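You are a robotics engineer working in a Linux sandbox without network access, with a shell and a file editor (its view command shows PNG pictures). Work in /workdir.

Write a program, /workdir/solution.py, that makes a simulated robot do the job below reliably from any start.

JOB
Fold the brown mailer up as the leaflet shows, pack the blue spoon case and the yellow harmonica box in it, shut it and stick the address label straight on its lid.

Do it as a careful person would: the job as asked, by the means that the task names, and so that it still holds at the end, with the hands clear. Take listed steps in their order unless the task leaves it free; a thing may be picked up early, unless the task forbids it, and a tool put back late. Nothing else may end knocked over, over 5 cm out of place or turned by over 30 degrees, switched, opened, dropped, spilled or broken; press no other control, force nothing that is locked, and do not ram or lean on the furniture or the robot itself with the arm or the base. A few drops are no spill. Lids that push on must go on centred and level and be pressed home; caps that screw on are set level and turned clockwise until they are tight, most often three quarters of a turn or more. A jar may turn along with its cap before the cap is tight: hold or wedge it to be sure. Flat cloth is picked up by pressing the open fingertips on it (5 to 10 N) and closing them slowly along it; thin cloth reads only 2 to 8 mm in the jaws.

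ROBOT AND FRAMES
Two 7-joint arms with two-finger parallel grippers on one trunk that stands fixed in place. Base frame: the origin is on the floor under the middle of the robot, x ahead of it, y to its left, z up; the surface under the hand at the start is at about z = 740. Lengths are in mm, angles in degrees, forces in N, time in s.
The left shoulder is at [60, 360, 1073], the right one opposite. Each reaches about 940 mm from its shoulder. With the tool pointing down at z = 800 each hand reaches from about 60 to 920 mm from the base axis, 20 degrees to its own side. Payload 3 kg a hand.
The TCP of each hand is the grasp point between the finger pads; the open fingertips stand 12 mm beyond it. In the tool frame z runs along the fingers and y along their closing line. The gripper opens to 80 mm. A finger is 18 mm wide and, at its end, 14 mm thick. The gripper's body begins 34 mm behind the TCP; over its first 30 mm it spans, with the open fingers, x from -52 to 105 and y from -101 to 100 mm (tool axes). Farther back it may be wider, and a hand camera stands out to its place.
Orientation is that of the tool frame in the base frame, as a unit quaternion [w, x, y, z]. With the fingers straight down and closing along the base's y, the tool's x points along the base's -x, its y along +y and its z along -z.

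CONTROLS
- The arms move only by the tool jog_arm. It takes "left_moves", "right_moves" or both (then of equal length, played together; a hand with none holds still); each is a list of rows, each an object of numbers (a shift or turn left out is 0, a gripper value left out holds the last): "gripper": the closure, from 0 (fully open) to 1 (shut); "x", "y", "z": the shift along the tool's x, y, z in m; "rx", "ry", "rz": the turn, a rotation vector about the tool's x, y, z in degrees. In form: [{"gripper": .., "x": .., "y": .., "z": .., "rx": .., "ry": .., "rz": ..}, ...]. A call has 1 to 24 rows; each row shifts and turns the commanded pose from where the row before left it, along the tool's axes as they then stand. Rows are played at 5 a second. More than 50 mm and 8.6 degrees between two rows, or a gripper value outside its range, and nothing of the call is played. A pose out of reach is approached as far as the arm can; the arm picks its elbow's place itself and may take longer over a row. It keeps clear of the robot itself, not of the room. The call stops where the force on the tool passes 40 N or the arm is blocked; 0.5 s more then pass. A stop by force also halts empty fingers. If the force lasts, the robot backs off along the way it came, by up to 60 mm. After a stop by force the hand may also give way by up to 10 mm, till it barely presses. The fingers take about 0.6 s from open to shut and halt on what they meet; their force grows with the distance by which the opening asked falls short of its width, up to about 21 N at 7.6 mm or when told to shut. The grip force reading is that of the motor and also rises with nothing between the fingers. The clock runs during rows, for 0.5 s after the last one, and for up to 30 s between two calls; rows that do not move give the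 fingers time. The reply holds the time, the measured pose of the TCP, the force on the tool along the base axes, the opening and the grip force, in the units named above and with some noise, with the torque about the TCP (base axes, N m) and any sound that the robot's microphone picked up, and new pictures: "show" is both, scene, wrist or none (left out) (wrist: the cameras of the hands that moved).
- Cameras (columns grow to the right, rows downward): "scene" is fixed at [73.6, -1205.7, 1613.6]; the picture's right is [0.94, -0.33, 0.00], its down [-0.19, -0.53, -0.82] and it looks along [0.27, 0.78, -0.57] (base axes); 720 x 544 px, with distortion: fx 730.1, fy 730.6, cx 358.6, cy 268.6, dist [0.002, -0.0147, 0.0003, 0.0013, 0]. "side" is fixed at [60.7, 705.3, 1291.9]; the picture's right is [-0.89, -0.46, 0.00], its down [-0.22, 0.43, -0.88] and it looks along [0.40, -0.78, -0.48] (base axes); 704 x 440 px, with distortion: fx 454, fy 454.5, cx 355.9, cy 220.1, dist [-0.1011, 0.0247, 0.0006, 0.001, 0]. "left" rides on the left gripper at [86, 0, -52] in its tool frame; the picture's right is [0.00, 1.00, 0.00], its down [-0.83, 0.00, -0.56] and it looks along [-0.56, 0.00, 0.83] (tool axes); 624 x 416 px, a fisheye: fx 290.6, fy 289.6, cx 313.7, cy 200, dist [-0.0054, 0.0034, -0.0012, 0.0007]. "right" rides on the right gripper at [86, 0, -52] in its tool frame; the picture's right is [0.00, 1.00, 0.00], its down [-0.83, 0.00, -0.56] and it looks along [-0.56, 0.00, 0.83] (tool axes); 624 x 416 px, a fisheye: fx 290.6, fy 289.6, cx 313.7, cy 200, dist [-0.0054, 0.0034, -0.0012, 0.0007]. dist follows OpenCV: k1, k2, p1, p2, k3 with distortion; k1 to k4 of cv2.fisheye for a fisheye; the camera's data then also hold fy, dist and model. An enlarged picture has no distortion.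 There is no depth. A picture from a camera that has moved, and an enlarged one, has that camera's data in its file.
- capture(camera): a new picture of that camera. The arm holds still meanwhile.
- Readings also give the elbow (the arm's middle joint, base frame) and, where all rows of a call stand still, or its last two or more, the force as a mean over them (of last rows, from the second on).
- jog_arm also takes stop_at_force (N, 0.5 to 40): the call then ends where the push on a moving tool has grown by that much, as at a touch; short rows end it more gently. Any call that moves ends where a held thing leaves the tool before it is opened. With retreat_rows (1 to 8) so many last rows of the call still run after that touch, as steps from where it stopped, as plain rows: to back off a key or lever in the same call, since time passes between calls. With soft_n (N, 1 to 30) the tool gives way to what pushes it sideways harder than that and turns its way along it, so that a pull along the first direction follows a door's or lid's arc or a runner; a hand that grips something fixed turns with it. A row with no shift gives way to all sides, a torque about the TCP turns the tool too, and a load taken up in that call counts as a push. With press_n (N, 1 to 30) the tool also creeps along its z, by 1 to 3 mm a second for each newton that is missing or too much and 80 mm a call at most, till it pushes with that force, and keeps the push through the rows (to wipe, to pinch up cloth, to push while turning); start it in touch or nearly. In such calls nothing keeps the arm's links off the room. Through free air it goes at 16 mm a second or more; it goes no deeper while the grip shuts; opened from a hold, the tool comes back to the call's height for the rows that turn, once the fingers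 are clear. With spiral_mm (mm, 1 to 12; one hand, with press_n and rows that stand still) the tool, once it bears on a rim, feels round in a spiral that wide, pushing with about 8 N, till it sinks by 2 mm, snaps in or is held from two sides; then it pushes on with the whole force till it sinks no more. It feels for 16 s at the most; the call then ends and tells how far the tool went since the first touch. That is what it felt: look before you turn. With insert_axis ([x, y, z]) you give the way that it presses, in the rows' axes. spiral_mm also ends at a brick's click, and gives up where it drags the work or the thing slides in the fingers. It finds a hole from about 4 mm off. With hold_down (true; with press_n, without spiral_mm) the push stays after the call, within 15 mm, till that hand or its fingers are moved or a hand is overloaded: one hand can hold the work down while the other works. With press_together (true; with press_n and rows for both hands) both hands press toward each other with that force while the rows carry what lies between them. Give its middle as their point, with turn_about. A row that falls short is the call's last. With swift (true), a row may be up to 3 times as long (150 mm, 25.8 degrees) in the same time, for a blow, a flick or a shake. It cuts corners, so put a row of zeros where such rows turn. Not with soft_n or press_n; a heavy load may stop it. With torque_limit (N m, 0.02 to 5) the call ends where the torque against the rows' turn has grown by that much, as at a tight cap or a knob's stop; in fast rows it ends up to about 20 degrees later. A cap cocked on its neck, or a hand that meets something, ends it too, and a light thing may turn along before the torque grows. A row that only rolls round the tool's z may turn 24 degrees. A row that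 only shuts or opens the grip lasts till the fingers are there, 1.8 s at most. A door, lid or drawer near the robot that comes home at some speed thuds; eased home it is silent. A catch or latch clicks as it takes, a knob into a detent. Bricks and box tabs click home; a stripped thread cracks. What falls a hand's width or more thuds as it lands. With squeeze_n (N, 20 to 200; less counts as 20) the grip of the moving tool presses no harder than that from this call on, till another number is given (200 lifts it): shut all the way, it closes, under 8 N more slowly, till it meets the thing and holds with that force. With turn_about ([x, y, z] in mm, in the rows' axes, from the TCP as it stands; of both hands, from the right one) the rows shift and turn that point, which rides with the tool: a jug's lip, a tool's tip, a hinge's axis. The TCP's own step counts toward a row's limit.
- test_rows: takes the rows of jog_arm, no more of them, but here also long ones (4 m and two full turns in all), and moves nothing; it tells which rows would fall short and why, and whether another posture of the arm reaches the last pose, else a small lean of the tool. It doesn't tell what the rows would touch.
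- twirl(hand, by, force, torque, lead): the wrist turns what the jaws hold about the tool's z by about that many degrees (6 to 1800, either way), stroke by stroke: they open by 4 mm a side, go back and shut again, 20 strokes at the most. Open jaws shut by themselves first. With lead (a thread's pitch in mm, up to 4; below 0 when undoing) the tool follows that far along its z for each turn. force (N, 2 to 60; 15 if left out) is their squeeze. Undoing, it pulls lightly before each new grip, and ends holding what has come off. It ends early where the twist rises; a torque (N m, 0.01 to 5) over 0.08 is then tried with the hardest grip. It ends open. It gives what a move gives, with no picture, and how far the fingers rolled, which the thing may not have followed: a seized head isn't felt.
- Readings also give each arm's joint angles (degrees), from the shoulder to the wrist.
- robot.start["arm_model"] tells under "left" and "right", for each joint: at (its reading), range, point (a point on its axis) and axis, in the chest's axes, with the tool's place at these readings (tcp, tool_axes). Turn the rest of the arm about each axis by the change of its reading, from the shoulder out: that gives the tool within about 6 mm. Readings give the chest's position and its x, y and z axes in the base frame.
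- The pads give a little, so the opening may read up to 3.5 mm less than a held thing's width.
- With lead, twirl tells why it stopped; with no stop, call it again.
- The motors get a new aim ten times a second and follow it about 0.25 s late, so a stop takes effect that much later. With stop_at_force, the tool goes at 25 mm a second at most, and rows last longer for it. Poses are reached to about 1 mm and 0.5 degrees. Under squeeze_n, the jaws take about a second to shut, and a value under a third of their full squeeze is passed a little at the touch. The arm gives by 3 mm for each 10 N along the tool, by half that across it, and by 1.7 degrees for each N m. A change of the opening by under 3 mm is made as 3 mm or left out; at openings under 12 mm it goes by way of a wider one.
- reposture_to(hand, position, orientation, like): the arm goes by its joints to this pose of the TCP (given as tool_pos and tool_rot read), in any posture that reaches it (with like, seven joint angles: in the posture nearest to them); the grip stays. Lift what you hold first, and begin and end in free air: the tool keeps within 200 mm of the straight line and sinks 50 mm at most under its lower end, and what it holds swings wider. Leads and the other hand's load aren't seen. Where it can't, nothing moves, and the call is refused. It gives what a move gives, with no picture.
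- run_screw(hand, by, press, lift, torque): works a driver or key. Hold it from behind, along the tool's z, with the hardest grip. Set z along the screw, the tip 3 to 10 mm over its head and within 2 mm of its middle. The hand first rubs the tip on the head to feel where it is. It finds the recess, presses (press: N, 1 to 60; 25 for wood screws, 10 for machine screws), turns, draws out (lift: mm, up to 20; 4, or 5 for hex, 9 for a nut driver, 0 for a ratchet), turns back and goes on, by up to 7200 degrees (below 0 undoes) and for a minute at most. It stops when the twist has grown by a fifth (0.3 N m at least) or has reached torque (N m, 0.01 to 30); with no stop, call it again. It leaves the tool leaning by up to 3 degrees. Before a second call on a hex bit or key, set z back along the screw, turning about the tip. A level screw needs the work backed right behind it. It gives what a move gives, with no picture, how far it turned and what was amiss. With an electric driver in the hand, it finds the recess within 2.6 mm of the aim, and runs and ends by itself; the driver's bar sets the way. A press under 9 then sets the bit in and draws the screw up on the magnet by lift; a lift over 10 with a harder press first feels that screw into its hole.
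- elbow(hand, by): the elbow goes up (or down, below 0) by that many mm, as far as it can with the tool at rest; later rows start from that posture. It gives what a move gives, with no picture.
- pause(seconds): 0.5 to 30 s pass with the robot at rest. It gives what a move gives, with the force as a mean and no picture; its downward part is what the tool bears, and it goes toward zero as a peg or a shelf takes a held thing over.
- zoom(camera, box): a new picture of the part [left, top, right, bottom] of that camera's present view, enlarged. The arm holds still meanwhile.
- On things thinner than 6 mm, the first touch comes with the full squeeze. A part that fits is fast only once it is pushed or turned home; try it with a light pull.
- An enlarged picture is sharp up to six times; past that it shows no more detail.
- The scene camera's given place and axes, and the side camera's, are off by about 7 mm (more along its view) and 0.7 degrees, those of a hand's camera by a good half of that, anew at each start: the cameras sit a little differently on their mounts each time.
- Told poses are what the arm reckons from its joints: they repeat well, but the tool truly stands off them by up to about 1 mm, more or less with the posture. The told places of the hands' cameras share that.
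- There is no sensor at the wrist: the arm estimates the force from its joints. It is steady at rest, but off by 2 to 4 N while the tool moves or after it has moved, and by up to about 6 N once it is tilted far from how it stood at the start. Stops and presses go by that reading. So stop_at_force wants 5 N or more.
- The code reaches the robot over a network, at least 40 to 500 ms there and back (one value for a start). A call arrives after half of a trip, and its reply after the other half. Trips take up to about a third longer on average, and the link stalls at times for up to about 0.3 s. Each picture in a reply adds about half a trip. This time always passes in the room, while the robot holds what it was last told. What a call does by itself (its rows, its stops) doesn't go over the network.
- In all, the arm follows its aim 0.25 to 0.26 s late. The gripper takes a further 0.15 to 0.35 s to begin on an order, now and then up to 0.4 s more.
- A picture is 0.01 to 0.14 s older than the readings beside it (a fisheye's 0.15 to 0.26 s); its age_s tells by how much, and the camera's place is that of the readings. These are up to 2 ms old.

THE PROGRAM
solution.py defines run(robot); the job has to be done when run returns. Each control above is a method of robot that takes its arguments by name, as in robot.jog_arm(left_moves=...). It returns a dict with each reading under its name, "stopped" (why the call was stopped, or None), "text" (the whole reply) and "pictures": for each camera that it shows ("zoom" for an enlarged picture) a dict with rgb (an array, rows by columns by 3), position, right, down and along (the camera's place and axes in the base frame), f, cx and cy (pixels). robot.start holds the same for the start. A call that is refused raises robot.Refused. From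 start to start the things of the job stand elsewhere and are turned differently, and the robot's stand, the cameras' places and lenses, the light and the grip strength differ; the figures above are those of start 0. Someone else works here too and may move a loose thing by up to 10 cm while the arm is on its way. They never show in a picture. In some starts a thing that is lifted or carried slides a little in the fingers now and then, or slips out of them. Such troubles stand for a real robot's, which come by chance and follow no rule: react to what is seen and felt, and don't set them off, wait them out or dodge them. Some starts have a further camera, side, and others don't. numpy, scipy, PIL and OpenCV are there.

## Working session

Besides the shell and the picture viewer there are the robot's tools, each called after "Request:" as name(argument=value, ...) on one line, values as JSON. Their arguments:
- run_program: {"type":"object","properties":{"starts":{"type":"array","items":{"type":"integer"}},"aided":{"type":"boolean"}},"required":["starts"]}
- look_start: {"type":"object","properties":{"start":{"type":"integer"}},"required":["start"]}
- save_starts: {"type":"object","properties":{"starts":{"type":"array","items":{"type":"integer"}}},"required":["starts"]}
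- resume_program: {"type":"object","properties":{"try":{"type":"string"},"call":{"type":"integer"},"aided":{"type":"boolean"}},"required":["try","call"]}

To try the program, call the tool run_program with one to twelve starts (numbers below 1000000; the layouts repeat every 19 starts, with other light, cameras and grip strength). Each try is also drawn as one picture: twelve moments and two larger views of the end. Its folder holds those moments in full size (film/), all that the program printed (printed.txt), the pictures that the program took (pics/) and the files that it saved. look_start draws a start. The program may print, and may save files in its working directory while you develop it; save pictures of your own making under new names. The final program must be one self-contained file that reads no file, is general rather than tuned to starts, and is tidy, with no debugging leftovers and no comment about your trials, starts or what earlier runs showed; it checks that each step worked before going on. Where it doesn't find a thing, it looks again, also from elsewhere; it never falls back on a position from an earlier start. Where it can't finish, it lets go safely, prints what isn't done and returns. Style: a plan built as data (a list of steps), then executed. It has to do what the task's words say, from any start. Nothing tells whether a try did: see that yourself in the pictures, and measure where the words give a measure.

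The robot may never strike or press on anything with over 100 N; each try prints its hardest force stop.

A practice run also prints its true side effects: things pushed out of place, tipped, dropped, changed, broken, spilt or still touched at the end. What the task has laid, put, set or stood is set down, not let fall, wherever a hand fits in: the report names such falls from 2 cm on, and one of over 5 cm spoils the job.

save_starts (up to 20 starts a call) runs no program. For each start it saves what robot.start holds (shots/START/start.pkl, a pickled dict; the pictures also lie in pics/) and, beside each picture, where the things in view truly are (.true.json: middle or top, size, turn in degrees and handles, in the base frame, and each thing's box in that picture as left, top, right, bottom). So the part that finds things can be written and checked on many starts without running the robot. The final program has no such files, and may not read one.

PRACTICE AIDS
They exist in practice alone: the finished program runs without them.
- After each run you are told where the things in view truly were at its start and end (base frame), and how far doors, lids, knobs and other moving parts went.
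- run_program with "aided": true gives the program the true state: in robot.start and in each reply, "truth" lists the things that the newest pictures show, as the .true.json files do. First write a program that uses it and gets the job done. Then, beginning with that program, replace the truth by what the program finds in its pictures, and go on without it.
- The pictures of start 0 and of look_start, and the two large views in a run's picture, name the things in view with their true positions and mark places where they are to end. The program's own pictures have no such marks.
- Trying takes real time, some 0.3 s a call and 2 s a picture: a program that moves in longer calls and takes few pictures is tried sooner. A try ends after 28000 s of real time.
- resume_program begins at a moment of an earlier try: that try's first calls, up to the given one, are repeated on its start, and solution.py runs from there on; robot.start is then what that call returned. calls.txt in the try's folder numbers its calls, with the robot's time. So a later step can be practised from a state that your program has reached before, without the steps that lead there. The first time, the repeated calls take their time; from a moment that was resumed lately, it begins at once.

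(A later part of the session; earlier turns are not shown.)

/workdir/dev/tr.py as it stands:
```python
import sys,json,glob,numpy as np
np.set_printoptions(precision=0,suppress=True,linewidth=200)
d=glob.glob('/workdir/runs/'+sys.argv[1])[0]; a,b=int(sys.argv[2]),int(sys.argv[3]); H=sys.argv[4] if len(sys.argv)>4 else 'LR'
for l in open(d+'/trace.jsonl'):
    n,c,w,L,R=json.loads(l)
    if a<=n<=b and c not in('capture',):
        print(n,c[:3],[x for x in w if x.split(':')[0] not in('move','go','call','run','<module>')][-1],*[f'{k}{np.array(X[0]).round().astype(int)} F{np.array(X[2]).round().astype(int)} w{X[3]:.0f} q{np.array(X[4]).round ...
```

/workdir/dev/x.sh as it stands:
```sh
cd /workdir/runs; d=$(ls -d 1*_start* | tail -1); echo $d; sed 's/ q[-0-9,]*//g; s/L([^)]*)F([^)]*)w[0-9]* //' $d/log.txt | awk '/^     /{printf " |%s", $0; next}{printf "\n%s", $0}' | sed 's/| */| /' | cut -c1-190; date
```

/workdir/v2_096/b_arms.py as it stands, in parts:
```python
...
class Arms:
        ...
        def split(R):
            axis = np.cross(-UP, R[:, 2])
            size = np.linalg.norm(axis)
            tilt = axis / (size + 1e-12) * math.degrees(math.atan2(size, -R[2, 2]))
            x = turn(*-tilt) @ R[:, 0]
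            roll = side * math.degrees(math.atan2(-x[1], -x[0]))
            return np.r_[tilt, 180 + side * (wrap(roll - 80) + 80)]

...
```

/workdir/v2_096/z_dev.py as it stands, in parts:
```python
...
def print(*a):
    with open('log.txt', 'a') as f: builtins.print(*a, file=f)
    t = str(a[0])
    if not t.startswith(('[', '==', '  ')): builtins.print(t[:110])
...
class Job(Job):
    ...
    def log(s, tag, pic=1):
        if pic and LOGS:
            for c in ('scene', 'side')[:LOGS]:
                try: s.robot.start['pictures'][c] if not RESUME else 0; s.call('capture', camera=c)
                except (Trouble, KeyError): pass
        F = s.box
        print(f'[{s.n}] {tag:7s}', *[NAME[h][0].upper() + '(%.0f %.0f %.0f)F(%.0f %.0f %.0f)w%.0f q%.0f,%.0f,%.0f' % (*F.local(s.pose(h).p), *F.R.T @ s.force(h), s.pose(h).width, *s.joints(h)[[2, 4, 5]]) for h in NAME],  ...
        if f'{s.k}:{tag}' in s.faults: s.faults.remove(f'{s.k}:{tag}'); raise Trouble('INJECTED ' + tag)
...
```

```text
truly, parts that move: brown mailer lid turns from 90 (shut) to 0 (open) degrees: 0 at the start, -3.9 to 8.3 on the way, -1.4 at the end; brown mailer right lid wing turns from 90 (shut) to 0 (open) degrees: 0 at the start, -1.5 to 0.5 on the way, -1.1 at the end; brown mailer back wall turns from 90 (shut) to 0 (open) degrees: -0 at the start, -0 to 106.9 on the way, 91.3 at the end; brown mailer tuck flap turns from 90 (shut) to 0 (open) degrees: -0 at the start, -0.4 to -0 on the way, -0.3 at the end; brown mailer right back ear turns from 90 (shut) to 0 (open) degrees: 0 at the start, 0 to 154.1 on the way, 89.6 at the end; brown mailer left lid wing turns from 90 (shut) to 0 (open) degrees: 0 at the start, -1.5 to 0.4 on the way, -1.4 at the end; brown mailer left back ear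 turns from 90 (shut) to 0 (open) degrees: 0 at the start, 0 to 156.4 on the way, 89.6 at the end; brown mailer left inner wall turns from 90 (shut) to 0 (open) degrees: 0 at the start, 0 to 0 on the way, -0 at the end
fold the right side: INJECTED shut
fold the right side: stopped in row 1 (right hand): the force on the tool passed its limit at 40 N (the readin
fold the right side: stopped in row 1 (right hand): the force on the tool passed its limit at 40 N (the readin
fold the right side: stopped in row 1 (right hand): the force on the tool passed its limit at 40 N (the readin
Not done:

start 84: the program ran to its end; ended at 733 s after 429 calls; force stops 3, the hardest at 40 N; side effects: none; picture: runs/105_start84/film.png
truly, at the start (base frame, mm): brown mailer middle [449.0, -86.0, 741.0], turned -109.0 degrees; blue spoon case middle [463.0, 241.0, 756.0], turned 94.0 degrees; brown mailer inside top [453.0, -87.0, 743.0], turned -109.0 degrees; yellow harmonica box middle [375.0, 239.0, 757.0], turned 87.0 degrees; address label middle [442.0, -494.0, 815.0], turned -74.0 degrees; brown mailer left inner wall middle [514.0, 101.0, 741.0], turned to 0.0 degrees (shut 90.0, open 0.0); brown mailer left wall top middle [503.0, 71.0, 741.0], turned to 0.0 degrees (shut 90.0, open 0.0); brown mailer left back ear middle [578.0, 5.0, 741.0], turned to 0.0 degrees (shut 90.0, open 0.0); brown mailer left outer wall middle [493.0, 40.0, 741.0], turned to 0.0 degrees (shut 90.0, open 0.0); brown mailer left lid wing middle [663.0, -40.0, 741.0], turned to 0.0 degrees (shut 90.0, open 0.0); brown mailer left front ear middle [404.0, 66.0, 741.0], turned to -0.0 degrees (shut 90.0, open 0.0); sold tray middle [419.0, 240.0, 745.0], turned 91.0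 degrees; brown mailer right back ear middle [494.0, -237.0, 741.0], turned to 0.0 degrees (shut 90.0, open 0.0); brown mailer right lid wing middle [588.0, -255.0, 741.0], turned to 0.0 degrees (shut 90.0, open 0.0); brown mailer back wall middle [537.0, -117.0, 741.0], turned to -0.0 degrees (shut 90.0, open 0.0); brown mailer right wall top middle [394.0, -242.0, 741.0], turned to 0.0 degrees (shut 90.0, open 0.0)
truly, at the end (base frame, mm): brown mailer middle [510.0, -82.0, 741.0], turned -89.0 degrees; blue spoon case middle [463.0, 241.0, 756.0], turned 94.0 degrees; brown mailer inside top [514.0, -82.0, 743.0], turned -89.0 degrees; yellow harmonica box middle [375.0, 239.0, 757.0], turned 87.0 degrees; address label middle [442.0, -494.0, 815.0], turned -74.0 degrees; brown mailer left wall top middle [508.0, 18.0, 800.0], turned to 93.3 degrees (shut 90.0, open 0.0); brown mailer left lid wing middle [573.0, 33.0, 865.0], turned to -1.0 degrees (shut 90.0, open 0.0); brown mailer left front ear middle [473.0, 17.0, 770.0], turned to 89.6 degrees (shut 90.0, open 0.0); brown mailer left outer wall middle [508.0, 21.0, 771.0], turned to 89.5 degrees (shut 90.0, open 0.0); brown mailer left inner wall middle [508.0, 14.0, 771.0], turned to 86.0 degrees (shut 90.0, open 0.0); brown mailer right wall top middle [512.0, -182.0, 801.0], turned to 88.7 degrees (shut 90.0, open 0.0); brown mailer left back ear middle [544.0, 19.0, 770.0], turned to 89.6 degrees (shut 90.0, open 0.0); brown mailer right front ear middle [477.0, -183.0, 770.0], turned to 89.6 degrees (shut 90.0, open 0.0); brown mailer right lid wing middle [577.0, -195.0, 865.0], turned to -1.0 degrees (shut 90.0, open 0.0); brown mailer right outer wall middle [512.0, -186.0, 771.0], turned to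 89.5 degrees (shut 90.0, open 0.0); brown mailer right inner wall middle [512.0, -179.0, 772.0], turned to 90.6 degrees (shut 90.0, open 0.0)
truly, parts that move: brown mailer left inner wall turns from 90 (shut) to 0 (open) degrees: 0 at the start, 0 to 106.8 on the way, 86 at the end; brown mailer left wall top turns from 90 (shut) to 0 (open) degrees: 0 at the start, 0 to 99.6 on the way, 93.3 at the end; brown mailer left back ear turns from 90 (shut) to 0 (open) degrees: 0 at the start, 0 to 156 on the way, 89.6 at the end; brown mailer left outer wall turns from 90 (shut) to 0 (open) degrees: 0 at the start, 0 to 90.4 on the way, 89.5 at the end; brown mailer left lid wing turns from 90 (shut) to 0 (open) degrees: 0 at the start, -1.5 to 0.2 on the way, -1 at the end; brown mailer left front ear turns from 90 (shut) to 0 (open) degrees: -0 at the start, -43.6 to 154.6 on the way, 89.6 at the end; brown mailer right back ear turns from 90 (shut) to 0 (open) degrees: 0 at the start, 0 to 154.6 on the way, 89.6 at the end; brown mailer right lid wing turns from 90 (shut) to 0 (open) degrees: 0 at the start, -1.4 to 0.5 on the way, -1 at the end
fold the right side: INJECTED 240
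fold the left side: INJECTED shut
fold the left side: stopped in row 1 (left hand): the force on the tool passed its limit at 40 N (the readings
fold the left side: stopped in row 1 (left hand): the force on the tool passed its limit at 40 N (the readings
fold the left side: stopped in row 1 (left hand): the force on the tool passed its limit at 40 N (the readings
Not done:

start 85: the program ran to its end; ended at 559 s after 326 calls; force stops 0; side effects: sold box front is still touched; picture: runs/105_start85/film.png
truly, at the start (base frame, mm): brown mailer middle [426.0, -93.0, 741.0], turned -113.0 degrees; blue spoon case middle [438.0, 250.0, 756.0], turned 121.0 degrees; brown mailer inside top [430.0, -95.0, 743.0], turned -113.0 degrees; yellow harmonica box middle [360.0, 209.0, 757.0], turned 114.0 degrees; address label middle [398.0, -474.0, 815.0], turned -59.0 degrees; brown mailer left inner wall middle [503.0, 89.0, 741.0], turned to 0.0 degrees (shut 90.0, open 0.0); mailer leaflet middle [848.0, -41.0, 873.0], turned -91.0 degrees; brown mailer left back ear middle [561.0, -11.0, 741.0], turned to 0.0 degrees (shut 90.0, open 0.0); label feeder middle [429.0, -456.0, 777.0], turned -59.0 degrees; brown mailer left wall top middle [491.0, 60.0, 741.0], turned to 0.0 degrees (shut 90.0, open 0.0); brown mailer left lid wing middle [643.0, -61.0, 741.0], turned to 0.0 degrees (shut 90.0, open 0.0); brown mailer left outer wall middle [478.0, 29.0, 741.0], turned to 0.0 degrees (shut 90.0, open 0.0); brown mailer right lid wing middle [554.0, -271.0, 741.0], turned to 0.0 degrees (shut 90.0, open 0.0); brown mailer right back ear middle [461.0, -247.0, 741.0], turned to 0.0 degrees (shut 90.0, open 0.0); brown mailer right inner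 wall middle [349.0, -276.0, 741.0], turned to 0.0 degrees (shut 90.0, open 0.0); brown mailer right wall top middle [361.0, -246.0, 741.0], turned to 0.0 degrees (shut 90.0, open 0.0)
truly, at the end (base frame, mm): brown mailer middle [524.0, -65.0, 742.0], turned -89.0 degrees; blue spoon case middle [438.0, 250.0, 756.0], turned 121.0 degrees; brown mailer inside top [528.0, -65.0, 743.0], turned -89.0 degrees; yellow harmonica box middle [360.0, 209.0, 757.0], turned 114.0 degrees; address label middle [398.0, -474.0, 815.0], turned -59.0 degrees; brown mailer right front ear middle [490.0, -166.0, 770.0], turned to 89.6 degrees (shut 90.0, open 0.0); brown mailer right inner wall middle [525.0, -161.0, 772.0], turned to 90.1 degrees (shut 90.0, open 0.0); brown mailer right wall top middle [525.0, -165.0, 801.0], turned to 89.2 degrees (shut 90.0, open 0.0); brown mailer right outer wall middle [525.0, -168.0, 771.0], turned to 89.5 degrees (shut 90.0, open 0.0); brown mailer front wall middle [460.0, -66.0, 771.0], turned to 90.4 degrees (shut 90.0, open 0.0); brown mailer right back ear middle [561.0, -164.0, 770.0], turned to 89.6 degrees (shut 90.0, open 0.0); brown mailer left lid wing middle [587.0, 50.0, 865.0], turned to -1.3 degrees (shut 90.0, open 0.0); brown mailer tuck flap middle [589.0, -64.0, 951.0], turned to -0.0 degrees (shut 90.0, open 0.0); brown mailer back wall middle [588.0, -64.0, 771.0], turned to 90.0 degrees (shut 90.0, open 0.0); brown mailer right lid wing middle [590.0, -178.0, 865.0], turned to -1.3 degrees (shut 90.0, open 0.0); brown mailer lid middle [588.0, -64.0, 863.0], turned to -0.4 degrees (shut 90.0, open 0.0)
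truly, parts that move: brown mailer left inner wall turns from 90 (shut) to 0 (open) degrees: 0 at the start, 0 to 109 on the way, 92.1 at the end; brown mailer left back ear turns from 90 (shut) to 0 (open) degrees: 0 at the start, 0 to 155.2 on the way, 89.6 at the end; brown mailer left wall top turns from 90 (shut) to 0 (open) degrees: 0 at the start, 0 to 99.5 on the way, 87.2 at the end; brown mailer left lid wing turns from 90 (shut) to 0 (open) degrees: 0 at the start, -2.2 to 0.3 on the way, -1.3 at the end; brown mailer left outer wall turns from 90 (shut) to 0 (open) degrees: 0 at the start, 0 to 90.4 on the way, 89.5 at the end; brown mailer right lid wing turns from 90 (shut) to 0 (open) degrees: 0 at the start, -1.5 to 0.6 on the way, -1.3 at the end; brown mailer right back ear turns from 90 (shut) to 0 (open) degrees: 0 at the start, 0 to 155.5 on the way, 89.6 at the end; brown mailer right inner wall turns from 90 (shut) to 0 (open) degrees: 0 at the start, 0 to 110.3 on the way, 90.1 at the end
fold the right side: the mailer has slipped in the jaws
fold the left side: INJECTED 240
The mailer is folded, packed, shut and labelled.

start 86: the program ran to its end; ended at 667 s after 396 calls; force stops 1, the hardest at 40 N; side effects: sold box front is still touched; picture: runs/105_start86/film.png
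truly, at the start (base frame, mm): brown mailer middle [423.0, 21.0, 741.0], turned -108.0 degrees; blue spoon case middle [384.0, 392.0, 756.0], turned -146.0 degrees; brown mailer inside top [426.0, 20.0, 743.0], turned -108.0 degrees; yellow harmonica box middle [429.0, 317.0, 757.0], turned -153.0 degrees; address label middle [398.0, -409.0, 815.0], turned -118.0 degrees; brown mailer right back ear middle [471.0, -129.0, 741.0], turned to 0.0 degrees (shut 90.0, open 0.0); brown mailer right lid wing middle [566.0, -145.0, 741.0], turned to 0.0 degrees (shut 90.0, open 0.0); brown mailer back wall middle [512.0, -7.0, 741.0], turned to -0.0 degrees (shut 90.0, open 0.0); brown mailer lid middle [599.0, -36.0, 741.0], turned to 0.0 degrees (shut 90.0, open 0.0); brown mailer right outer wall middle [382.0, -105.0, 741.0], turned to 0.0 degrees (shut 90.0, open 0.0); brown mailer right wall top middle [372.0, -136.0, 741.0], turned to 0.0 degrees (shut 90.0, open 0.0); sold tray middle [407.0, 354.0, 745.0], turned -149.0 degrees; brown mailer right inner wall middle [362.0, -167.0, 741.0], turned to 0.0 degrees (shut 90.0, open 0.0); brown mailer tuck flap middle [683.0, -63.0, 741.0], turned to -0.0 degrees (shut 90.0, open 0.0); brown mailer left inner wall middle [484.0, 210.0, 741.0], turned to 0.0 degrees (shut 90.0, open 0.0); brown mailer left lid wing middle [636.0, 72.0, 741.0], turned to 0.0 degrees (shut 90.0, open 0.0)
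truly, at the end (base frame, mm): brown mailer middle [517.0, -8.0, 742.0], turned -91.0 degrees; blue spoon case middle [384.0, 392.0, 756.0], turned -146.0 degrees; brown mailer inside top [521.0, -8.0, 743.0], turned -91.0 degrees; yellow harmonica box middle [429.0, 317.0, 757.0], turned -153.0 degrees; address label middle [398.0, -409.0, 815.0], turned -118.0 degrees; brown mailer right front ear middle [480.0, -107.0, 770.0], turned to 89.6 degrees (shut 90.0, open 0.0); brown mailer right inner wall middle [515.0, -105.0, 772.0], turned to 89.3 degrees (shut 90.0, open 0.0); brown mailer right wall top middle [515.0, -108.0, 801.0], turned to 90.0 degrees (shut 90.0, open 0.0); brown mailer right outer wall middle [515.0, -112.0, 771.0], turned to 89.5 degrees (shut 90.0, open 0.0); brown mailer front wall middle [454.0, -7.0, 771.0], turned to 90.1 degrees (shut 90.0, open 0.0); brown mailer right back ear middle [551.0, -109.0, 770.0], turned to 89.6 degrees (shut 90.0, open 0.0); brown mailer left lid wing middle [587.0, 104.0, 865.0], turned to -1.1 degrees (shut 90.0, open 0.0); brown mailer back wall middle [582.0, -10.0, 771.0], turned to 89.3 degrees (shut 90.0, open 0.0); brown mailer tuck flap middle [586.0, -10.0, 951.0], turned to -0.3 degrees (shut 90.0, open 0.0); brown mailer right lid wing middle [581.0, -124.0, 865.0], turned to -1.2 degrees (shut 90.0, open 0.0); brown mailer lid middle [584.0, -10.0, 863.0], turned to -0.8 degrees (shut 90.0, open 0.0)
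truly, parts that move: brown mailer right back ear turns from 90 (shut) to 0 (open) degrees: 0 at the start, 0 to 155.7 on the way, 89.6 at the end; brown mailer right lid wing turns from 90 (shut) to 0 (open) degrees: 0 at the start, -1.5 to 0.5 on the way, -1.2 at the end; brown mailer back wall turns from 90 (shut) to 0 (open) degrees: -0 at the start, -0 to 106.7 on the way, 89.3 at the end; brown mailer lid turns from 90 (shut) to 0 (open) degrees: 0 at the start, -3.1 to 8.2 on the way, -0.8 at the end; brown mailer right outer wall turns from 90 (shut) to 0 (open) degrees: 0 at the start, 0 to 90.4 on the way, 89.5 at the end; brown mailer right wall top turns from 90 (shut) to 0 (open) degrees: 0 at the start, 0 to 99.2 on the way, 90 at the end; brown mailer right inner wall turns from 90 (shut) to 0 (open) degrees: 0 at the start, 0 to 110.8 on the way, 89.3 at the end; brown mailer tuck flap turns from 90 (shut) to 0 (open) degrees: -0 at the start, -2.4 to -0 on the way, -0.3 at the end
fold the right side: INJECTED shut
fold the right side: stopped in row 1 (right hand): the force on the tool passed its limit at 40 N (the readin
fold the left side: INJECTED shut
The mailer is folded, packed, shut and labelled.

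start 88: the program ran to its end; ended at 552 s after 327 calls; force stops 0; side effects: sold box front is still touched; picture: runs/105_start88/film.png
truly, at the start (base frame, mm): brown mailer middle [563.0, -29.0, 741.0], turned -61.0 degrees; blue spoon case middle [613.0, 335.0, 756.0], turned -63.0 degrees; brown mailer inside top [566.0, -27.0, 743.0], turned -61.0 degrees; yellow harmonica box middle [693.0, 371.0, 757.0], turned -70.0 degrees; address label middle [560.0, -475.0, 815.0], turned -77.0 degrees; brown mailer left inner wall middle [468.0, 145.0, 741.0], turned to 0.0 degrees (shut 90.0, open 0.0); brown mailer left wall top middle [483.0, 117.0, 741.0], turned to 0.0 degrees (shut 90.0, open 0.0); brown mailer left back ear middle [582.0, 128.0, 741.0], turned to 0.0 degrees (shut 90.0, open 0.0); brown mailer left outer wall middle [499.0, 88.0, 741.0], turned to 0.0 degrees (shut 90.0, open 0.0); brown mailer right front ear middle [543.0, -186.0, 741.0], turned to -0.0 degrees (shut 90.0, open 0.0); brown mailer right wall top middle [642.0, -174.0, 741.0], turned to 0.0 degrees (shut 90.0, open 0.0); brown mailer right inner wall middle [657.0, -203.0, 741.0], turned to 0.0 degrees (shut 90.0, open 0.0); brown mailer left lid wing middle [672.0, 161.0, 741.0], turned to 0.0 degrees (shut 90.0, open 0.0); brown mailer right outer wall middle [626.0, -145.0, 741.0], turned to 0.0 degrees (shut 90.0, open 0.0); brown mailer left front ear middle [420.0, 40.0, 741.0], turned to -0.0 degrees (shut 90.0, open 0.0); sold tray middle [653.0, 353.0, 745.0], turned -66.0 degrees
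truly, at the end (base frame, mm): brown mailer middle [513.0, -1.0, 742.0], turned -92.0 degrees; blue spoon case middle [613.0, 335.0, 756.0], turned -63.0 degrees; brown mailer inside top [517.0, -2.0, 743.0], turned -92.0 degrees; yellow harmonica box middle [693.0, 371.0, 757.0], turned -70.0 degrees; address label middle [560.0, -475.0, 815.0], turned -77.0 degrees; brown mailer right front ear middle [475.0, -100.0, 770.0], turned to 89.6 degrees (shut 90.0, open 0.0); brown mailer right inner wall middle [510.0, -98.0, 772.0], turned to 91.5 degrees (shut 90.0, open 0.0); brown mailer right wall top middle [510.0, -102.0, 801.0], turned to 87.8 degrees (shut 90.0, open 0.0); brown mailer right outer wall middle [510.0, -105.0, 771.0], turned to 89.5 degrees (shut 90.0, open 0.0); brown mailer front wall middle [449.0, 1.0, 771.0], turned to 90.1 degrees (shut 90.0, open 0.0); brown mailer right back ear middle [546.0, -103.0, 770.0], turned to 89.6 degrees (shut 90.0, open 0.0); brown mailer left lid wing middle [584.0, 110.0, 865.0], turned to -1.1 degrees (shut 90.0, open 0.0); brown mailer back wall middle [578.0, -3.0, 771.0], turned to 89.4 degrees (shut 90.0, open 0.0); brown mailer tuck flap middle [582.0, -4.0, 951.0], turned to -0.5 degrees (shut 90.0, open 0.0); brown mailer right lid wing middle [576.0, -117.0, 865.0], turned to -1.2 degrees (shut 90.0, open 0.0); brown mailer lid middle [580.0, -4.0, 863.0], turned to -0.9 degrees (shut 90.0, open 0.0)
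truly, parts that move: brown mailer left inner wall turns from 90 (shut) to 0 (open) degrees: 0 at the start, 0 to 108.2 on the way, 90.4 at the end; brown mailer left wall top turns from 90 (shut) to 0 (open) degrees: 0 at the start, 0 to 99.5 on the way, 88.9 at the end; brown mailer left back ear turns from 90 (shut) to 0 (open) degrees: 0 at the start, 0 to 156.6 on the way, 89.6 at the end; brown mailer left outer wall turns from 90 (shut) to 0 (open) degrees: 0 at the start, 0 to 90.4 on the way, 89.5 at the end; brown mailer right front ear turns from 90 (shut) to 0 (open) degrees: -0 at the start, -27.9 to 156.9 on the way, 89.6 at the end; brown mailer right wall top turns from 90 (shut) to 0 (open) degrees: 0 at the start, 0 to 98.8 on the way, 87.8 at the end; brown mailer right inner wall turns from 90 (shut) to 0 (open) degrees: 0 at the start, 0 to 109 on the way, 91.5 at the end; brown mailer left lid wing turns from 90 (shut) to 0 (open) degrees: 0 at the start, -1.4 to 0.1 on the way, -1.1 at the end
fold the right side: INJECTED 250
fold the left side: INJECTED 250
The mailer is folded, packed, shut and labelled.

start 89: the program ran to its end; ended at 652 s after 327 calls; force stops 1, the hardest at 40 N; side effects: sold box front is still touched; picture: runs/105_start89/film.png
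truly, at the start (base frame, mm): brown mailer middle [351.0, -23.0, 741.0], turned -92.0 degrees; blue spoon case middle [570.0, 223.0, 756.0], turned 60.0 degrees; brown mailer inside top [355.0, -23.0, 743.0], turned -92.0 degrees; yellow harmonica box middle [496.0, 270.0, 757.0], turned 53.0 degrees; address label middle [420.0, -470.0, 815.0], turned -117.0 degrees; brown mailer right lid wing middle [535.0, -143.0, 741.0], turned to 0.0 degrees (shut 90.0, open 0.0); brown mailer tuck flap middle [625.0, -32.0, 741.0], turned to -0.0 degrees (shut 90.0, open 0.0); brown mailer right back ear middle [440.0, -154.0, 741.0], turned to 0.0 degrees (shut 90.0, open 0.0); brown mailer lid middle [537.0, -29.0, 741.0], turned to -0.0 degrees (shut 90.0, open 0.0); sold tray middle [533.0, 246.0, 745.0], turned 57.0 degrees; mailer leaflet middle [911.0, -133.0, 873.0], turned -87.0 degrees; brown mailer left lid wing middle [542.0, 85.0, 741.0], turned to 0.0 degrees (shut 90.0, open 0.0); brown mailer left back ear middle [448.0, 103.0, 741.0], turned to 0.0 degrees (shut 90.0, open 0.0); brown mailer back wall middle [445.0, -26.0, 741.0], turned to -0.0 degrees (shut 90.0, open 0.0); brown mailer right inner wall middle [345.0, -221.0, 741.0], turned to 0.0 degrees (shut 90.0, open 0.0); brown mailer right wall top middle [346.0, -189.0, 741.0], turned to 0.0 degrees (shut 90.0, open 0.0)
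truly, at the end (base frame, mm): brown mailer middle [510.0, -99.0, 742.0], turned -92.0 degrees; blue spoon case middle [570.0, 223.0, 756.0], turned 60.0 degrees; brown mailer inside top [514.0, -99.0, 743.0], turned -92.0 degrees; yellow harmonica box middle [496.0, 270.0, 757.0], turned 53.0 degrees; address label middle [420.0, -470.0, 815.0], turned -117.0 degrees; brown mailer right front ear middle [471.0, -197.0, 770.0], turned to 89.6 degrees (shut 90.0, open 0.0); brown mailer right inner wall middle [506.0, -195.0, 772.0], turned to 90.9 degrees (shut 90.0, open 0.0); brown mailer right wall top middle [506.0, -199.0, 801.0], turned to 88.4 degrees (shut 90.0, open 0.0); brown mailer right outer wall middle [506.0, -202.0, 771.0], turned to 89.5 degrees (shut 90.0, open 0.0); brown mailer front wall middle [446.0, -96.0, 771.0], turned to 90.1 degrees (shut 90.0, open 0.0); brown mailer right back ear middle [541.0, -200.0, 770.0], turned to 89.6 degrees (shut 90.0, open 0.0); brown mailer left lid wing middle [580.0, 12.0, 865.0], turned to -1.2 degrees (shut 90.0, open 0.0); brown mailer back wall middle [574.0, -102.0, 771.0], turned to 90.0 degrees (shut 90.0, open 0.0); brown mailer tuck flap middle [576.0, -102.0, 951.0], turned to 0.1 degrees (shut 90.0, open 0.0); brown mailer right lid wing middle [571.0, -215.0, 865.0], turned to -1.2 degrees (shut 90.0, open 0.0); brown mailer lid middle [575.0, -102.0, 863.0], turned to -0.8 degrees (shut 90.0, open 0.0)
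truly, parts that move: brown mailer right lid wing turns from 90 (shut) to 0 (open) degrees: 0 at the start, -1.5 to 0.6 on the way, -1.2 at the end; brown mailer tuck flap turns from 90 (shut) to 0 (open) degrees: -0 at the start, -0 to 0.1 on the way, 0.1 at the end; brown mailer right back ear turns from 90 (shut) to 0 (open) degrees: 0 at the start, 0 to 155.8 on the way, 89.6 at the end; brown mailer lid turns from 90 (shut) to 0 (open) degrees: -0 at the start, -1.6 to 8.1 on the way, -0.8 at the end; brown mailer left lid wing turns from 90 (shut) to 0 (open) degrees: 0 at the start, -1.5 to 0.6 on the way, -1.2 at the end; brown mailer left back ear turns from 90 (shut) to 0 (open) degrees: 0 at the start, 0 to 155.6 on the way, 89.6 at the end; brown mailer back wall turns from 90 (shut) to 0 (open) degrees: -0 at the start, -0 to 107.1 on the way, 90 at the end; brown mailer right inner wall turns from 90 (shut) to 0 (open) degrees: 0 at the start, 0 to 108.9 on the way, 90.9 at the end
raise the front wall: stopped in row 6 (left hand): the force on the tool passed its limit at 40 N (the readin
fold the right side: INJECTED astride
fold the left side: INJECTED astride
The mailer is folded, packed, shut and labelled.

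start 92: the program ran to its end; ended at 426 s after 252 calls; force stops 0; side effects: sold box front is still touched; picture: runs/105_start92/film.png
truly, at the start (base frame, mm): brown mailer middle [353.0, -74.0, 741.0], turned -79.0 degrees; blue spoon case middle [505.0, 298.0, 756.0], turned -72.0 degrees; brown mailer inside top [357.0, -74.0, 743.0], turned -79.0 degrees; yellow harmonica box middle [590.0, 320.0, 757.0], turned -79.0 degrees; address label middle [396.0, -412.0, 815.0], turned -74.0 degrees; sold tray middle [548.0, 309.0, 745.0], turned -75.0 degrees; brown mailer right lid wing middle [558.0, -151.0, 741.0], turned to 0.0 degrees (shut 90.0, open 0.0); brown mailer right back ear middle [467.0, -183.0, 741.0], turned to 0.0 degrees (shut 90.0, open 0.0); brown mailer left lid wing middle [515.0, 72.0, 741.0], turned to 0.0 degrees (shut 90.0, open 0.0); brown mailer lid middle [535.0, -40.0, 741.0], turned to 0.0 degrees (shut 90.0, open 0.0); brown mailer tuck flap middle [622.0, -23.0, 741.0], turned to -0.0 degrees (shut 90.0, open 0.0); brown mailer left back ear middle [419.0, 69.0, 741.0], turned to 0.0 degrees (shut 90.0, open 0.0); label feeder middle [430.0, -402.0, 777.0], turned -74.0 degrees; brown mailer back wall middle [445.0, -57.0, 741.0], turned to -0.0 degrees (shut 90.0, open 0.0); mailer leaflet middle [882.0, -64.0, 873.0], turned -92.0 degrees; brown mailer right wall top middle [384.0, -237.0, 741.0], turned to 0.0 degrees (shut 90.0, open 0.0)
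truly, at the end (base frame, mm): brown mailer middle [520.0, -25.0, 742.0], turned -89.0 degrees; blue spoon case middle [505.0, 298.0, 756.0], turned -72.0 degrees; brown mailer inside top [524.0, -25.0, 743.0], turned -89.0 degrees; yellow harmonica box middle [590.0, 320.0, 757.0], turned -79.0 degrees; address label middle [396.0, -412.0, 815.0], turned -74.0 degrees; brown mailer right front ear middle [486.0, -126.0, 770.0], turned to 89.6 degrees (shut 90.0, open 0.0); brown mailer right inner wall middle [522.0, -121.0, 772.0], turned to 91.1 degrees (shut 90.0, open 0.0); brown mailer right wall top middle [522.0, -125.0, 801.0], turned to 88.2 degrees (shut 90.0, open 0.0); brown mailer right outer wall middle [522.0, -128.0, 771.0], turned to 89.5 degrees (shut 90.0, open 0.0); brown mailer front wall middle [456.0, -26.0, 771.0], turned to 90.0 degrees (shut 90.0, open 0.0); brown mailer right back ear middle [557.0, -124.0, 770.0], turned to 89.6 degrees (shut 90.0, open 0.0); brown mailer left lid wing middle [584.0, 90.0, 865.0], turned to -1.4 degrees (shut 90.0, open 0.0); brown mailer back wall middle [584.0, -24.0, 771.0], turned to 89.8 degrees (shut 90.0, open 0.0); brown mailer tuck flap middle [587.0, -24.0, 951.0], turned to -0.0 degrees (shut 90.0, open 0.0); brown mailer right lid wing middle [588.0, -138.0, 865.0], turned to -1.3 degrees (shut 90.0, open 0.0); brown mailer lid middle [585.0, -24.0, 863.0], turned to -0.6 degrees (shut 90.0, open 0.0)
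truly, parts that move: brown mailer right lid wing turns from 90 (shut) to 0 (open) degrees: 0 at the start, -1.5 to 0.5 on the way, -1.3 at the end; brown mailer right back ear turns from 90 (shut) to 0 (open) degrees: 0 at the start, 0 to 154.4 on the way, 89.6 at the end; brown mailer left lid wing turns from 90 (shut) to 0 (open) degrees: 0 at the start, -1.5 to 0.3 on the way, -1.4 at the end; brown mailer lid turns from 90 (shut) to 0 (open) degrees: 0 at the start, -0.8 to 8.2 on the way, -0.6 at the end; brown mailer tuck flap turns from 90 (shut) to 0 (open) degrees: -0 at the start, -0 to -0 on the way, -0 at the end; brown mailer left back ear turns from 90 (shut) to 0 (open) degrees: 0 at the start, 0 to 154.4 on the way, 89.6 at the end; brown mailer back wall turns from 90 (shut) to 0 (open) degrees: -0 at the start, -0 to 107.4 on the way, 89.8 at the end; brown mailer right wall top turns from 90 (shut) to 0 (open) degrees: 0 at the start, 0 to 99 on the way, 88.2 at the end
The mailer is folded, packed, shut and labelled.

start 79: the program ran to its end; ended at 480 s after 269 calls; force stops 0; side effects: sold box front is still touched; picture: runs/105_start79/film.png
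truly, at the start (base frame, mm): brown mailer middle [431.0, 33.0, 741.0], turned -118.0 degrees; blue spoon case middle [530.0, 390.0, 756.0], turned 94.0 degrees; brown mailer inside top [434.0, 31.0, 743.0], turned -118.0 degrees; yellow harmonica box middle [442.0, 389.0, 757.0], turned 87.0 degrees; address label middle [354.0, -428.0, 815.0], turned -58.0 degrees; brown mailer back wall middle [513.0, -11.0, 741.0], turned to -0.0 degrees (shut 90.0, open 0.0); brown mailer right back ear middle [452.0, -124.0, 741.0], turned to 0.0 degrees (shut 90.0, open 0.0); brown mailer right lid wing middle [543.0, -155.0, 741.0], turned to 0.0 degrees (shut 90.0, open 0.0); brown mailer right outer wall middle [369.0, -85.0, 741.0], turned to 0.0 degrees (shut 90.0, open 0.0); brown mailer lid middle [595.0, -54.0, 741.0], turned to 0.0 degrees (shut 90.0, open 0.0); brown mailer right wall top middle [353.0, -114.0, 741.0], turned to 0.0 degrees (shut 90.0, open 0.0); sold tray middle [486.0, 389.0, 745.0], turned 91.0 degrees; brown mailer right inner wall middle [338.0, -142.0, 741.0], turned to 0.0 degrees (shut 90.0, open 0.0); brown mailer left inner wall middle [523.0, 208.0, 741.0], turned to 0.0 degrees (shut 90.0, open 0.0); brown mailer left back ear middle [572.0, 103.0, 741.0], turned to 0.0 degrees (shut 90.0, open 0.0); brown mailer right front ear middle [289.0, -38.0, 741.0], turned to -0.0 degrees (shut 90.0, open 0.0)
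truly, at the end (base frame, mm): brown mailer middle [523.0, 2.0, 742.0], turned -89.0 degrees; blue spoon case middle [530.0, 390.0, 756.0], turned 94.0 degrees; brown mailer inside top [527.0, 2.0, 743.0], turned -89.0 degrees; yellow harmonica box middle [442.0, 389.0, 757.0], turned 87.0 degrees; address label middle [354.0, -428.0, 815.0], turned -58.0 degrees; brown mailer right front ear middle [490.0, -99.0, 770.0], turned to 89.6 degrees (shut 90.0, open 0.0); brown mailer right inner wall middle [525.0, -95.0, 772.0], turned to 90.3 degrees (shut 90.0, open 0.0); brown mailer right wall top middle [525.0, -98.0, 801.0], turned to 89.0 degrees (shut 90.0, open 0.0); brown mailer right outer wall middle [525.0, -102.0, 771.0], turned to 89.5 degrees (shut 90.0, open 0.0); brown mailer front wall middle [459.0, 0.0, 771.0], turned to 90.0 degrees (shut 90.0, open 0.0); brown mailer right back ear middle [560.0, -97.0, 770.0], turned to 89.6 degrees (shut 90.0, open 0.0); brown mailer left lid wing middle [585.0, 117.0, 865.0], turned to -1.3 degrees (shut 90.0, open 0.0); brown mailer back wall middle [587.0, 3.0, 771.0], turned to 90.3 degrees (shut 90.0, open 0.0); brown mailer tuck flap middle [588.0, 3.0, 951.0], turned to -0.0 degrees (shut 90.0, open 0.0); brown mailer right lid wing middle [590.0, -111.0, 865.0], turned to -1.3 degrees (shut 90.0, open 0.0); brown mailer lid middle [587.0, 3.0, 863.0], turned to -0.9 degrees (shut 90.0, open 0.0)
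truly, parts that move: brown mailer back wall turns from 90 (shut) to 0 (open) degrees: -0 at the start, -0 to 107.3 on the way, 90.3 at the end; brown mailer right back ear turns from 90 (shut) to 0 (open) degrees: 0 at the start, 0 to 154.9 on the way, 89.6 at the end; brown mailer right lid wing turns from 90 (shut) to 0 (open) degrees: 0 at the start, -1.5 to 0.6 on the way, -1.3 at the end; brown mailer right outer wall turns from 90 (shut) to 0 (open) degrees: 0 at the start, 0 to 90.4 on the way, 89.5 at the end; brown mailer lid turns from 90 (shut) to 0 (open) degrees: 0 at the start, -1.3 to 7.9 on the way, -0.9 at the end; brown mailer right wall top turns from 90 (shut) to 0 (open) degrees: 0 at the start, 0 to 99.2 on the way, 89 at the end; brown mailer right inner wall turns from 90 (shut) to 0 (open) degrees: 0 at the start, 0 to 109.4 on the way, 90.3 at the end; brown mailer left inner wall turns from 90 (shut) to 0 (open) degrees: 0 at the start, 0 to 110.7 on the way, 90.6 at the end
The mailer is folded, packed, shut and labelled.
```

```bash
cd /workdir/runs; cat > ../dev/clicks.py <<'E'
import glob,re,sys
for d in sorted(glob.glob('/workdir/runs/'+sys.argv[1]+'_start*')):
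    L=open(d+'/log.txt').read().split('\n'); k=0; out={7:[],8:[]}; st={}
    for l in L:
        m=re.match(r'== (\d+)',l)
        if m: k=int(m.group(1))
        if '|' in l or 'L(' in l:
            for a,b in re.findall(r'(\w+)=(-?\d+)',l): st[a]=b
        if k in (7,8):
            m=re.match(r'\[\d+\] (z\d+|shut|seated|FAILED)\s+L\((.*?)\)F\((.*?)\)w(\d+).*R\((.*?)\)F\((.*?)\)w(\d+)',l)
            if m:
                F=m.group(6 if k==7 else 3).split(); w=m.group(7 if k==7 else 4); s='r' if k==7 else 'l'
                out[k].append(f"[t{st.get(s+'top')} w{w}]" if m.group(1)=='shut' else 'X' if m.group(1)=='FAILED' else ('s' if m.group(1)=='seated' else '')+F[2])
            if 'click' in l and 'TEXT' in l: out[k].append('!')
    print(d.split('start')[1],' '.join(out[7])[:110].ljust(50),'|',' '.join(out[8])[:110])
E
python3 ../dev/clicks.py 105; f(){ sed 's/ q[-0-9,]*//g' 105_start$1/log.txt | awk "/^== $2 /{f=1} /^== $3 /{f=0} f" | cut -c1-170; }; f 83 7 8 | sed -n '/INJECTED/,$p' | head -22; f 89 2 3 | head -8
```

```text
79 [t71 w9] 24 28 ! 31 s16                            | [t69 w9] 22 28 ! 30 s16
81 X [t70 w9] 22 30 ! s17                             | X [t76 w9] 21 28 29 ! s15
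82 X [t70 w11] 21 29 ! s17                            | X [t70 w9] 20 27 ! 30 s18
83 [t77 w9] X ! [t81 w9] 25 29 s17 [t89 w9] 18 29 32 X [t93 w9] 24 26 28 28 27 31 s16 [t93 w9] 19 30 X [t93 w10]  | 
84 X [t70 w9] ! 24 s19                                | [t74 w9] X ! [t84 w10] 13 23 30 s15 [t88 w9] 20 26 31 X [t91 w10] 11 20 27 30 s12 [t92 w9] 17 28 31 X [t91 w10
85 X [t70 w9] 22 30 ! s18                             | X [t71 w9] 21 28 ! 31 s13
86 [t72 w13] X [t70 w9] 16 27 29 s19 [t69 w9] 17 30 X [t69 w9] 18 27 30 s22 [t70 w9] 16 26 29 ! s20 | [t72 w9] X [t75 w9] 16 ! 25 s18
88 X [t70 w10] 20 30 ! s14                            | X [t70 w10] 21 ! 26 s14
89 X [t70 w10] ! 18 s17                               | X [t70 w9] ! 19 s16
92 [t73 w14] 15 ! 22 s14                              | ! [t81 w10] s12
fold the right side: INJECTED shut
   at ['fold_first_side:1113', 'fold_side:1062', 'press_tabs:1077']
[201] FAILED  L(-100 25 38)F(1 -1 3)w3 R(100 -28 35)F(-2 1 -2)w9 box(-0 1 2|-1|0) 
[213] look    sup 0.65/0.64 moved(2 0|-0.0) back~82 rwall~87 rtop~67 rinne~98 | box(-1 1 1|0|0) rtop=79 rinne=100
      site [524. -52.] blocked 0
[218] pinch   L(-142 21 242)F(-1 -1 1)w80 R(77 -64 46)F(1 -0 -0)w3 box(-0 0 2|-1|0) back=84
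[223] look    sup 0.46/0.45 moved(-1 0|-0.9) lid~0 | box(0 -0 2|0|0) 
  TEXT[227] heard: click, click
[228] righted L(-100 24 43)F(0 1 12)w3 R(78 -63 47)F(0 3 -2)w3 box(0 1 2|0|0) lid=-2 rtop=81 rinne=98
[236] look    sup 0.72/0.71 moved(1 1|0.8) back~88 rwall~97 | box(-1 1 1|-0|0) back=91
[242] again   L(-102 26 43)F(-1 1 11)w3 R(86 -30 59)F(-1 -0 1)w54 box(-3 1 1|-0|0) 
[245] 240     L(-102 26 43)F(-2 1 11)w3 R(88 -29 30)F(2 -1 0)w36 box(-4 1 1|-0|0) 
[247] 250     L(-102 26 43)F(-2 1 12)w3 R(92 -30 29)F(1 -1 0)w26 box(-4 1 1|-0|0) 
[250] shut    L(-101 25 43)F(-1 0 11)w3 R(98 -29 35)F(-1 1 1)w9 box(-2 0 3|-0|1) rinne=100
[251] z12     L(-100 25 43)F(1 1 10)w3 R(99 -29 33)F(4 -7 25)w9 box(-1 0 1|-0|0) 
[252] z10     L(-100 25 43)F(0 1 10)w3 R(99 -29 32)F(5 -8 29)w9 box(-1 0 1|-0|0) 
[255] seated  L(-101 25 43)F(0 1 10)w3 R(98 -30 28)F(1 -4 17)w16 box(-2 1 1|-0|0) rtop=89 rinne=91
[258] shut    L(-101 25 43)F(-1 -1 11)w3 R(98 -30 35)F(0 0 0)w9 box(-2 1 2|-0|0) rinne=92
[259] z16     L(-101 25 43)F(0 1 10)w3 R(98 -30 35)F(3 -5 18)w9 box(-2 1 1|-0|0) 
[260] z12     L(-101 25 43)F(0 1 10)w3 R(98 -30 35)F(5 -8 29)w9 box(-2 1 1|-0|0) 
[261] z11     L(-101 25 43)F(0 1 9)w3 R(98 -30 35)F(5 -9 32)w9 box(-2 1 1|-0|0) 
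  TEXT[262] stopped in row 1 (right hand): the force on the tool passed its limit at 40 N (the readings are from after the stop); the commanded pose is now the measured o
== 2 raise the front wall (call 35, 56 s) 
[50] load    L(-0 -127 13)F(1 -8 2)w0 R(-0 35 18)F(1 5 10)w59 box(0 5 1|0|0) 
[52] lift    L(-0 -111 50)F(-1 -6 -3)w0 R(-0 36 18)F(1 8 9)w60 box(0 9 2|0|0) fron=38
  TEXT[54] stopped in row 6 (left hand): the force on the tool passed its limit at 40 N (the readings are from after the stop); the commanded pose is now the measured one
raise the front wall: stopped in row 6 (left hand): the force on the tool passed its limit at 40 N (the readings are from after the stop); the commanded pose is now the m
   at ['raise_front:837', 'go:185', 'move:209']
[55] FAILED  L(-3 -137 14)F(-1 2 1)w10 R(-0 35 18)F(-1 2 1)w59 box(0 7 1|0|0) fron=14
[66] look    sup 0.95/0.95 moved(0 7|-0.3) fron~14 | box(0 -1 1|0|0) 
```

```bash
cd /workdir/runs; python3 ../dev/tr.py 105_start89 50 72 L; grep -h "site" 105_start89/log.txt | head -2; sed -n '54,56p' 105_start89/calls.txt | cut -c1-900
```

```text
50 jog prise_front:806 L[297 -45 753] F[-8 -1 2] w0 q[33 30 21 138 -37 17 84]
51 jog prise_front:811 L[312 -45 790] F[-6 1 -3] w0 q[27 25 27 139 -30 22 78]
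53 jog prise_front:815 L[290 -44 769] F[2 0 -1] w0 q[32 27 23 140 -34 18 84]
54 jog raise_front:837 L[286 -41 754] F[2 1 1] w10 q[66 27 -9 140 -63 11 118]
56 jog grip:188 L[286 -42 754] F[1 0 0] w30 q[66 27 -9 140 -63 11 118]
57 jog let_go:1518 L[266 10 851] F[2 -1 -2] w30 q[60 3 -2 156 -49 18 102]
58 jog grip:188 L[266 9 851] F[2 -1 -2] w30 q[60 3 -2 156 -49 18 102]
59 jog let_go:1518 L[266 9 851] F[2 -1 -2] w30 q[60 3 -2 156 -49 18 102]
60 jog travel:257 L[443 89 981] F[0 -1 -1] w80 q[62 -7 -27 140 -4 46 -52]
61 elb raise_elbow:168 L[443 89 982] F[0 -1 -1] w80 q[62 -7 -27 140 -4 46 -52]
62 rep untwist:175 L[444 90 982] F[1 -1 -2] w80 q[4 -7 31 140 6 46 -59]
63 rep untwist:175 L[444 90 982] F[1 -1 -2] w80 q[4 -7 31 140 6 46 -59]
64 pau wait:160 L[444 90 982] F[1 -1 -2] w80 q[4 -7 31 140 6 46 -59]
67 jog travel:257 L[290 -43 772] F[2 0 0] w0 q[30 27 25 140 -36 19 84]
68 jog raise_front:833 L[290 -43 756] F[2 -1 -1] w0 q[32 29 22 139 -38 17 86]
69 jog raise_front:834 L[290 -43 752] F[2 3 10] w0 q[32 30 21 139 -39 17 86]
70 jog raise_front:837 L[307 -44 768] F[-6 3 -2] w0 q[94 30 -34 143 -36 2 98]
71 jog raise_front:838 L[389 -48 770] F[-4 6 26] w0 q[102 43 -47 137 -31 -4 96]
72 pau wait:160 L[390 -48 768] F[-1 3 22] w0 q[100 42 -46 137 -31 -4 96]
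      site [424. -60.] blocked 0
      site [424. -60.] blocked 0
54 91.5 s jog_arm
55 91.9 s capture
56 93.5 s jog_arm
```

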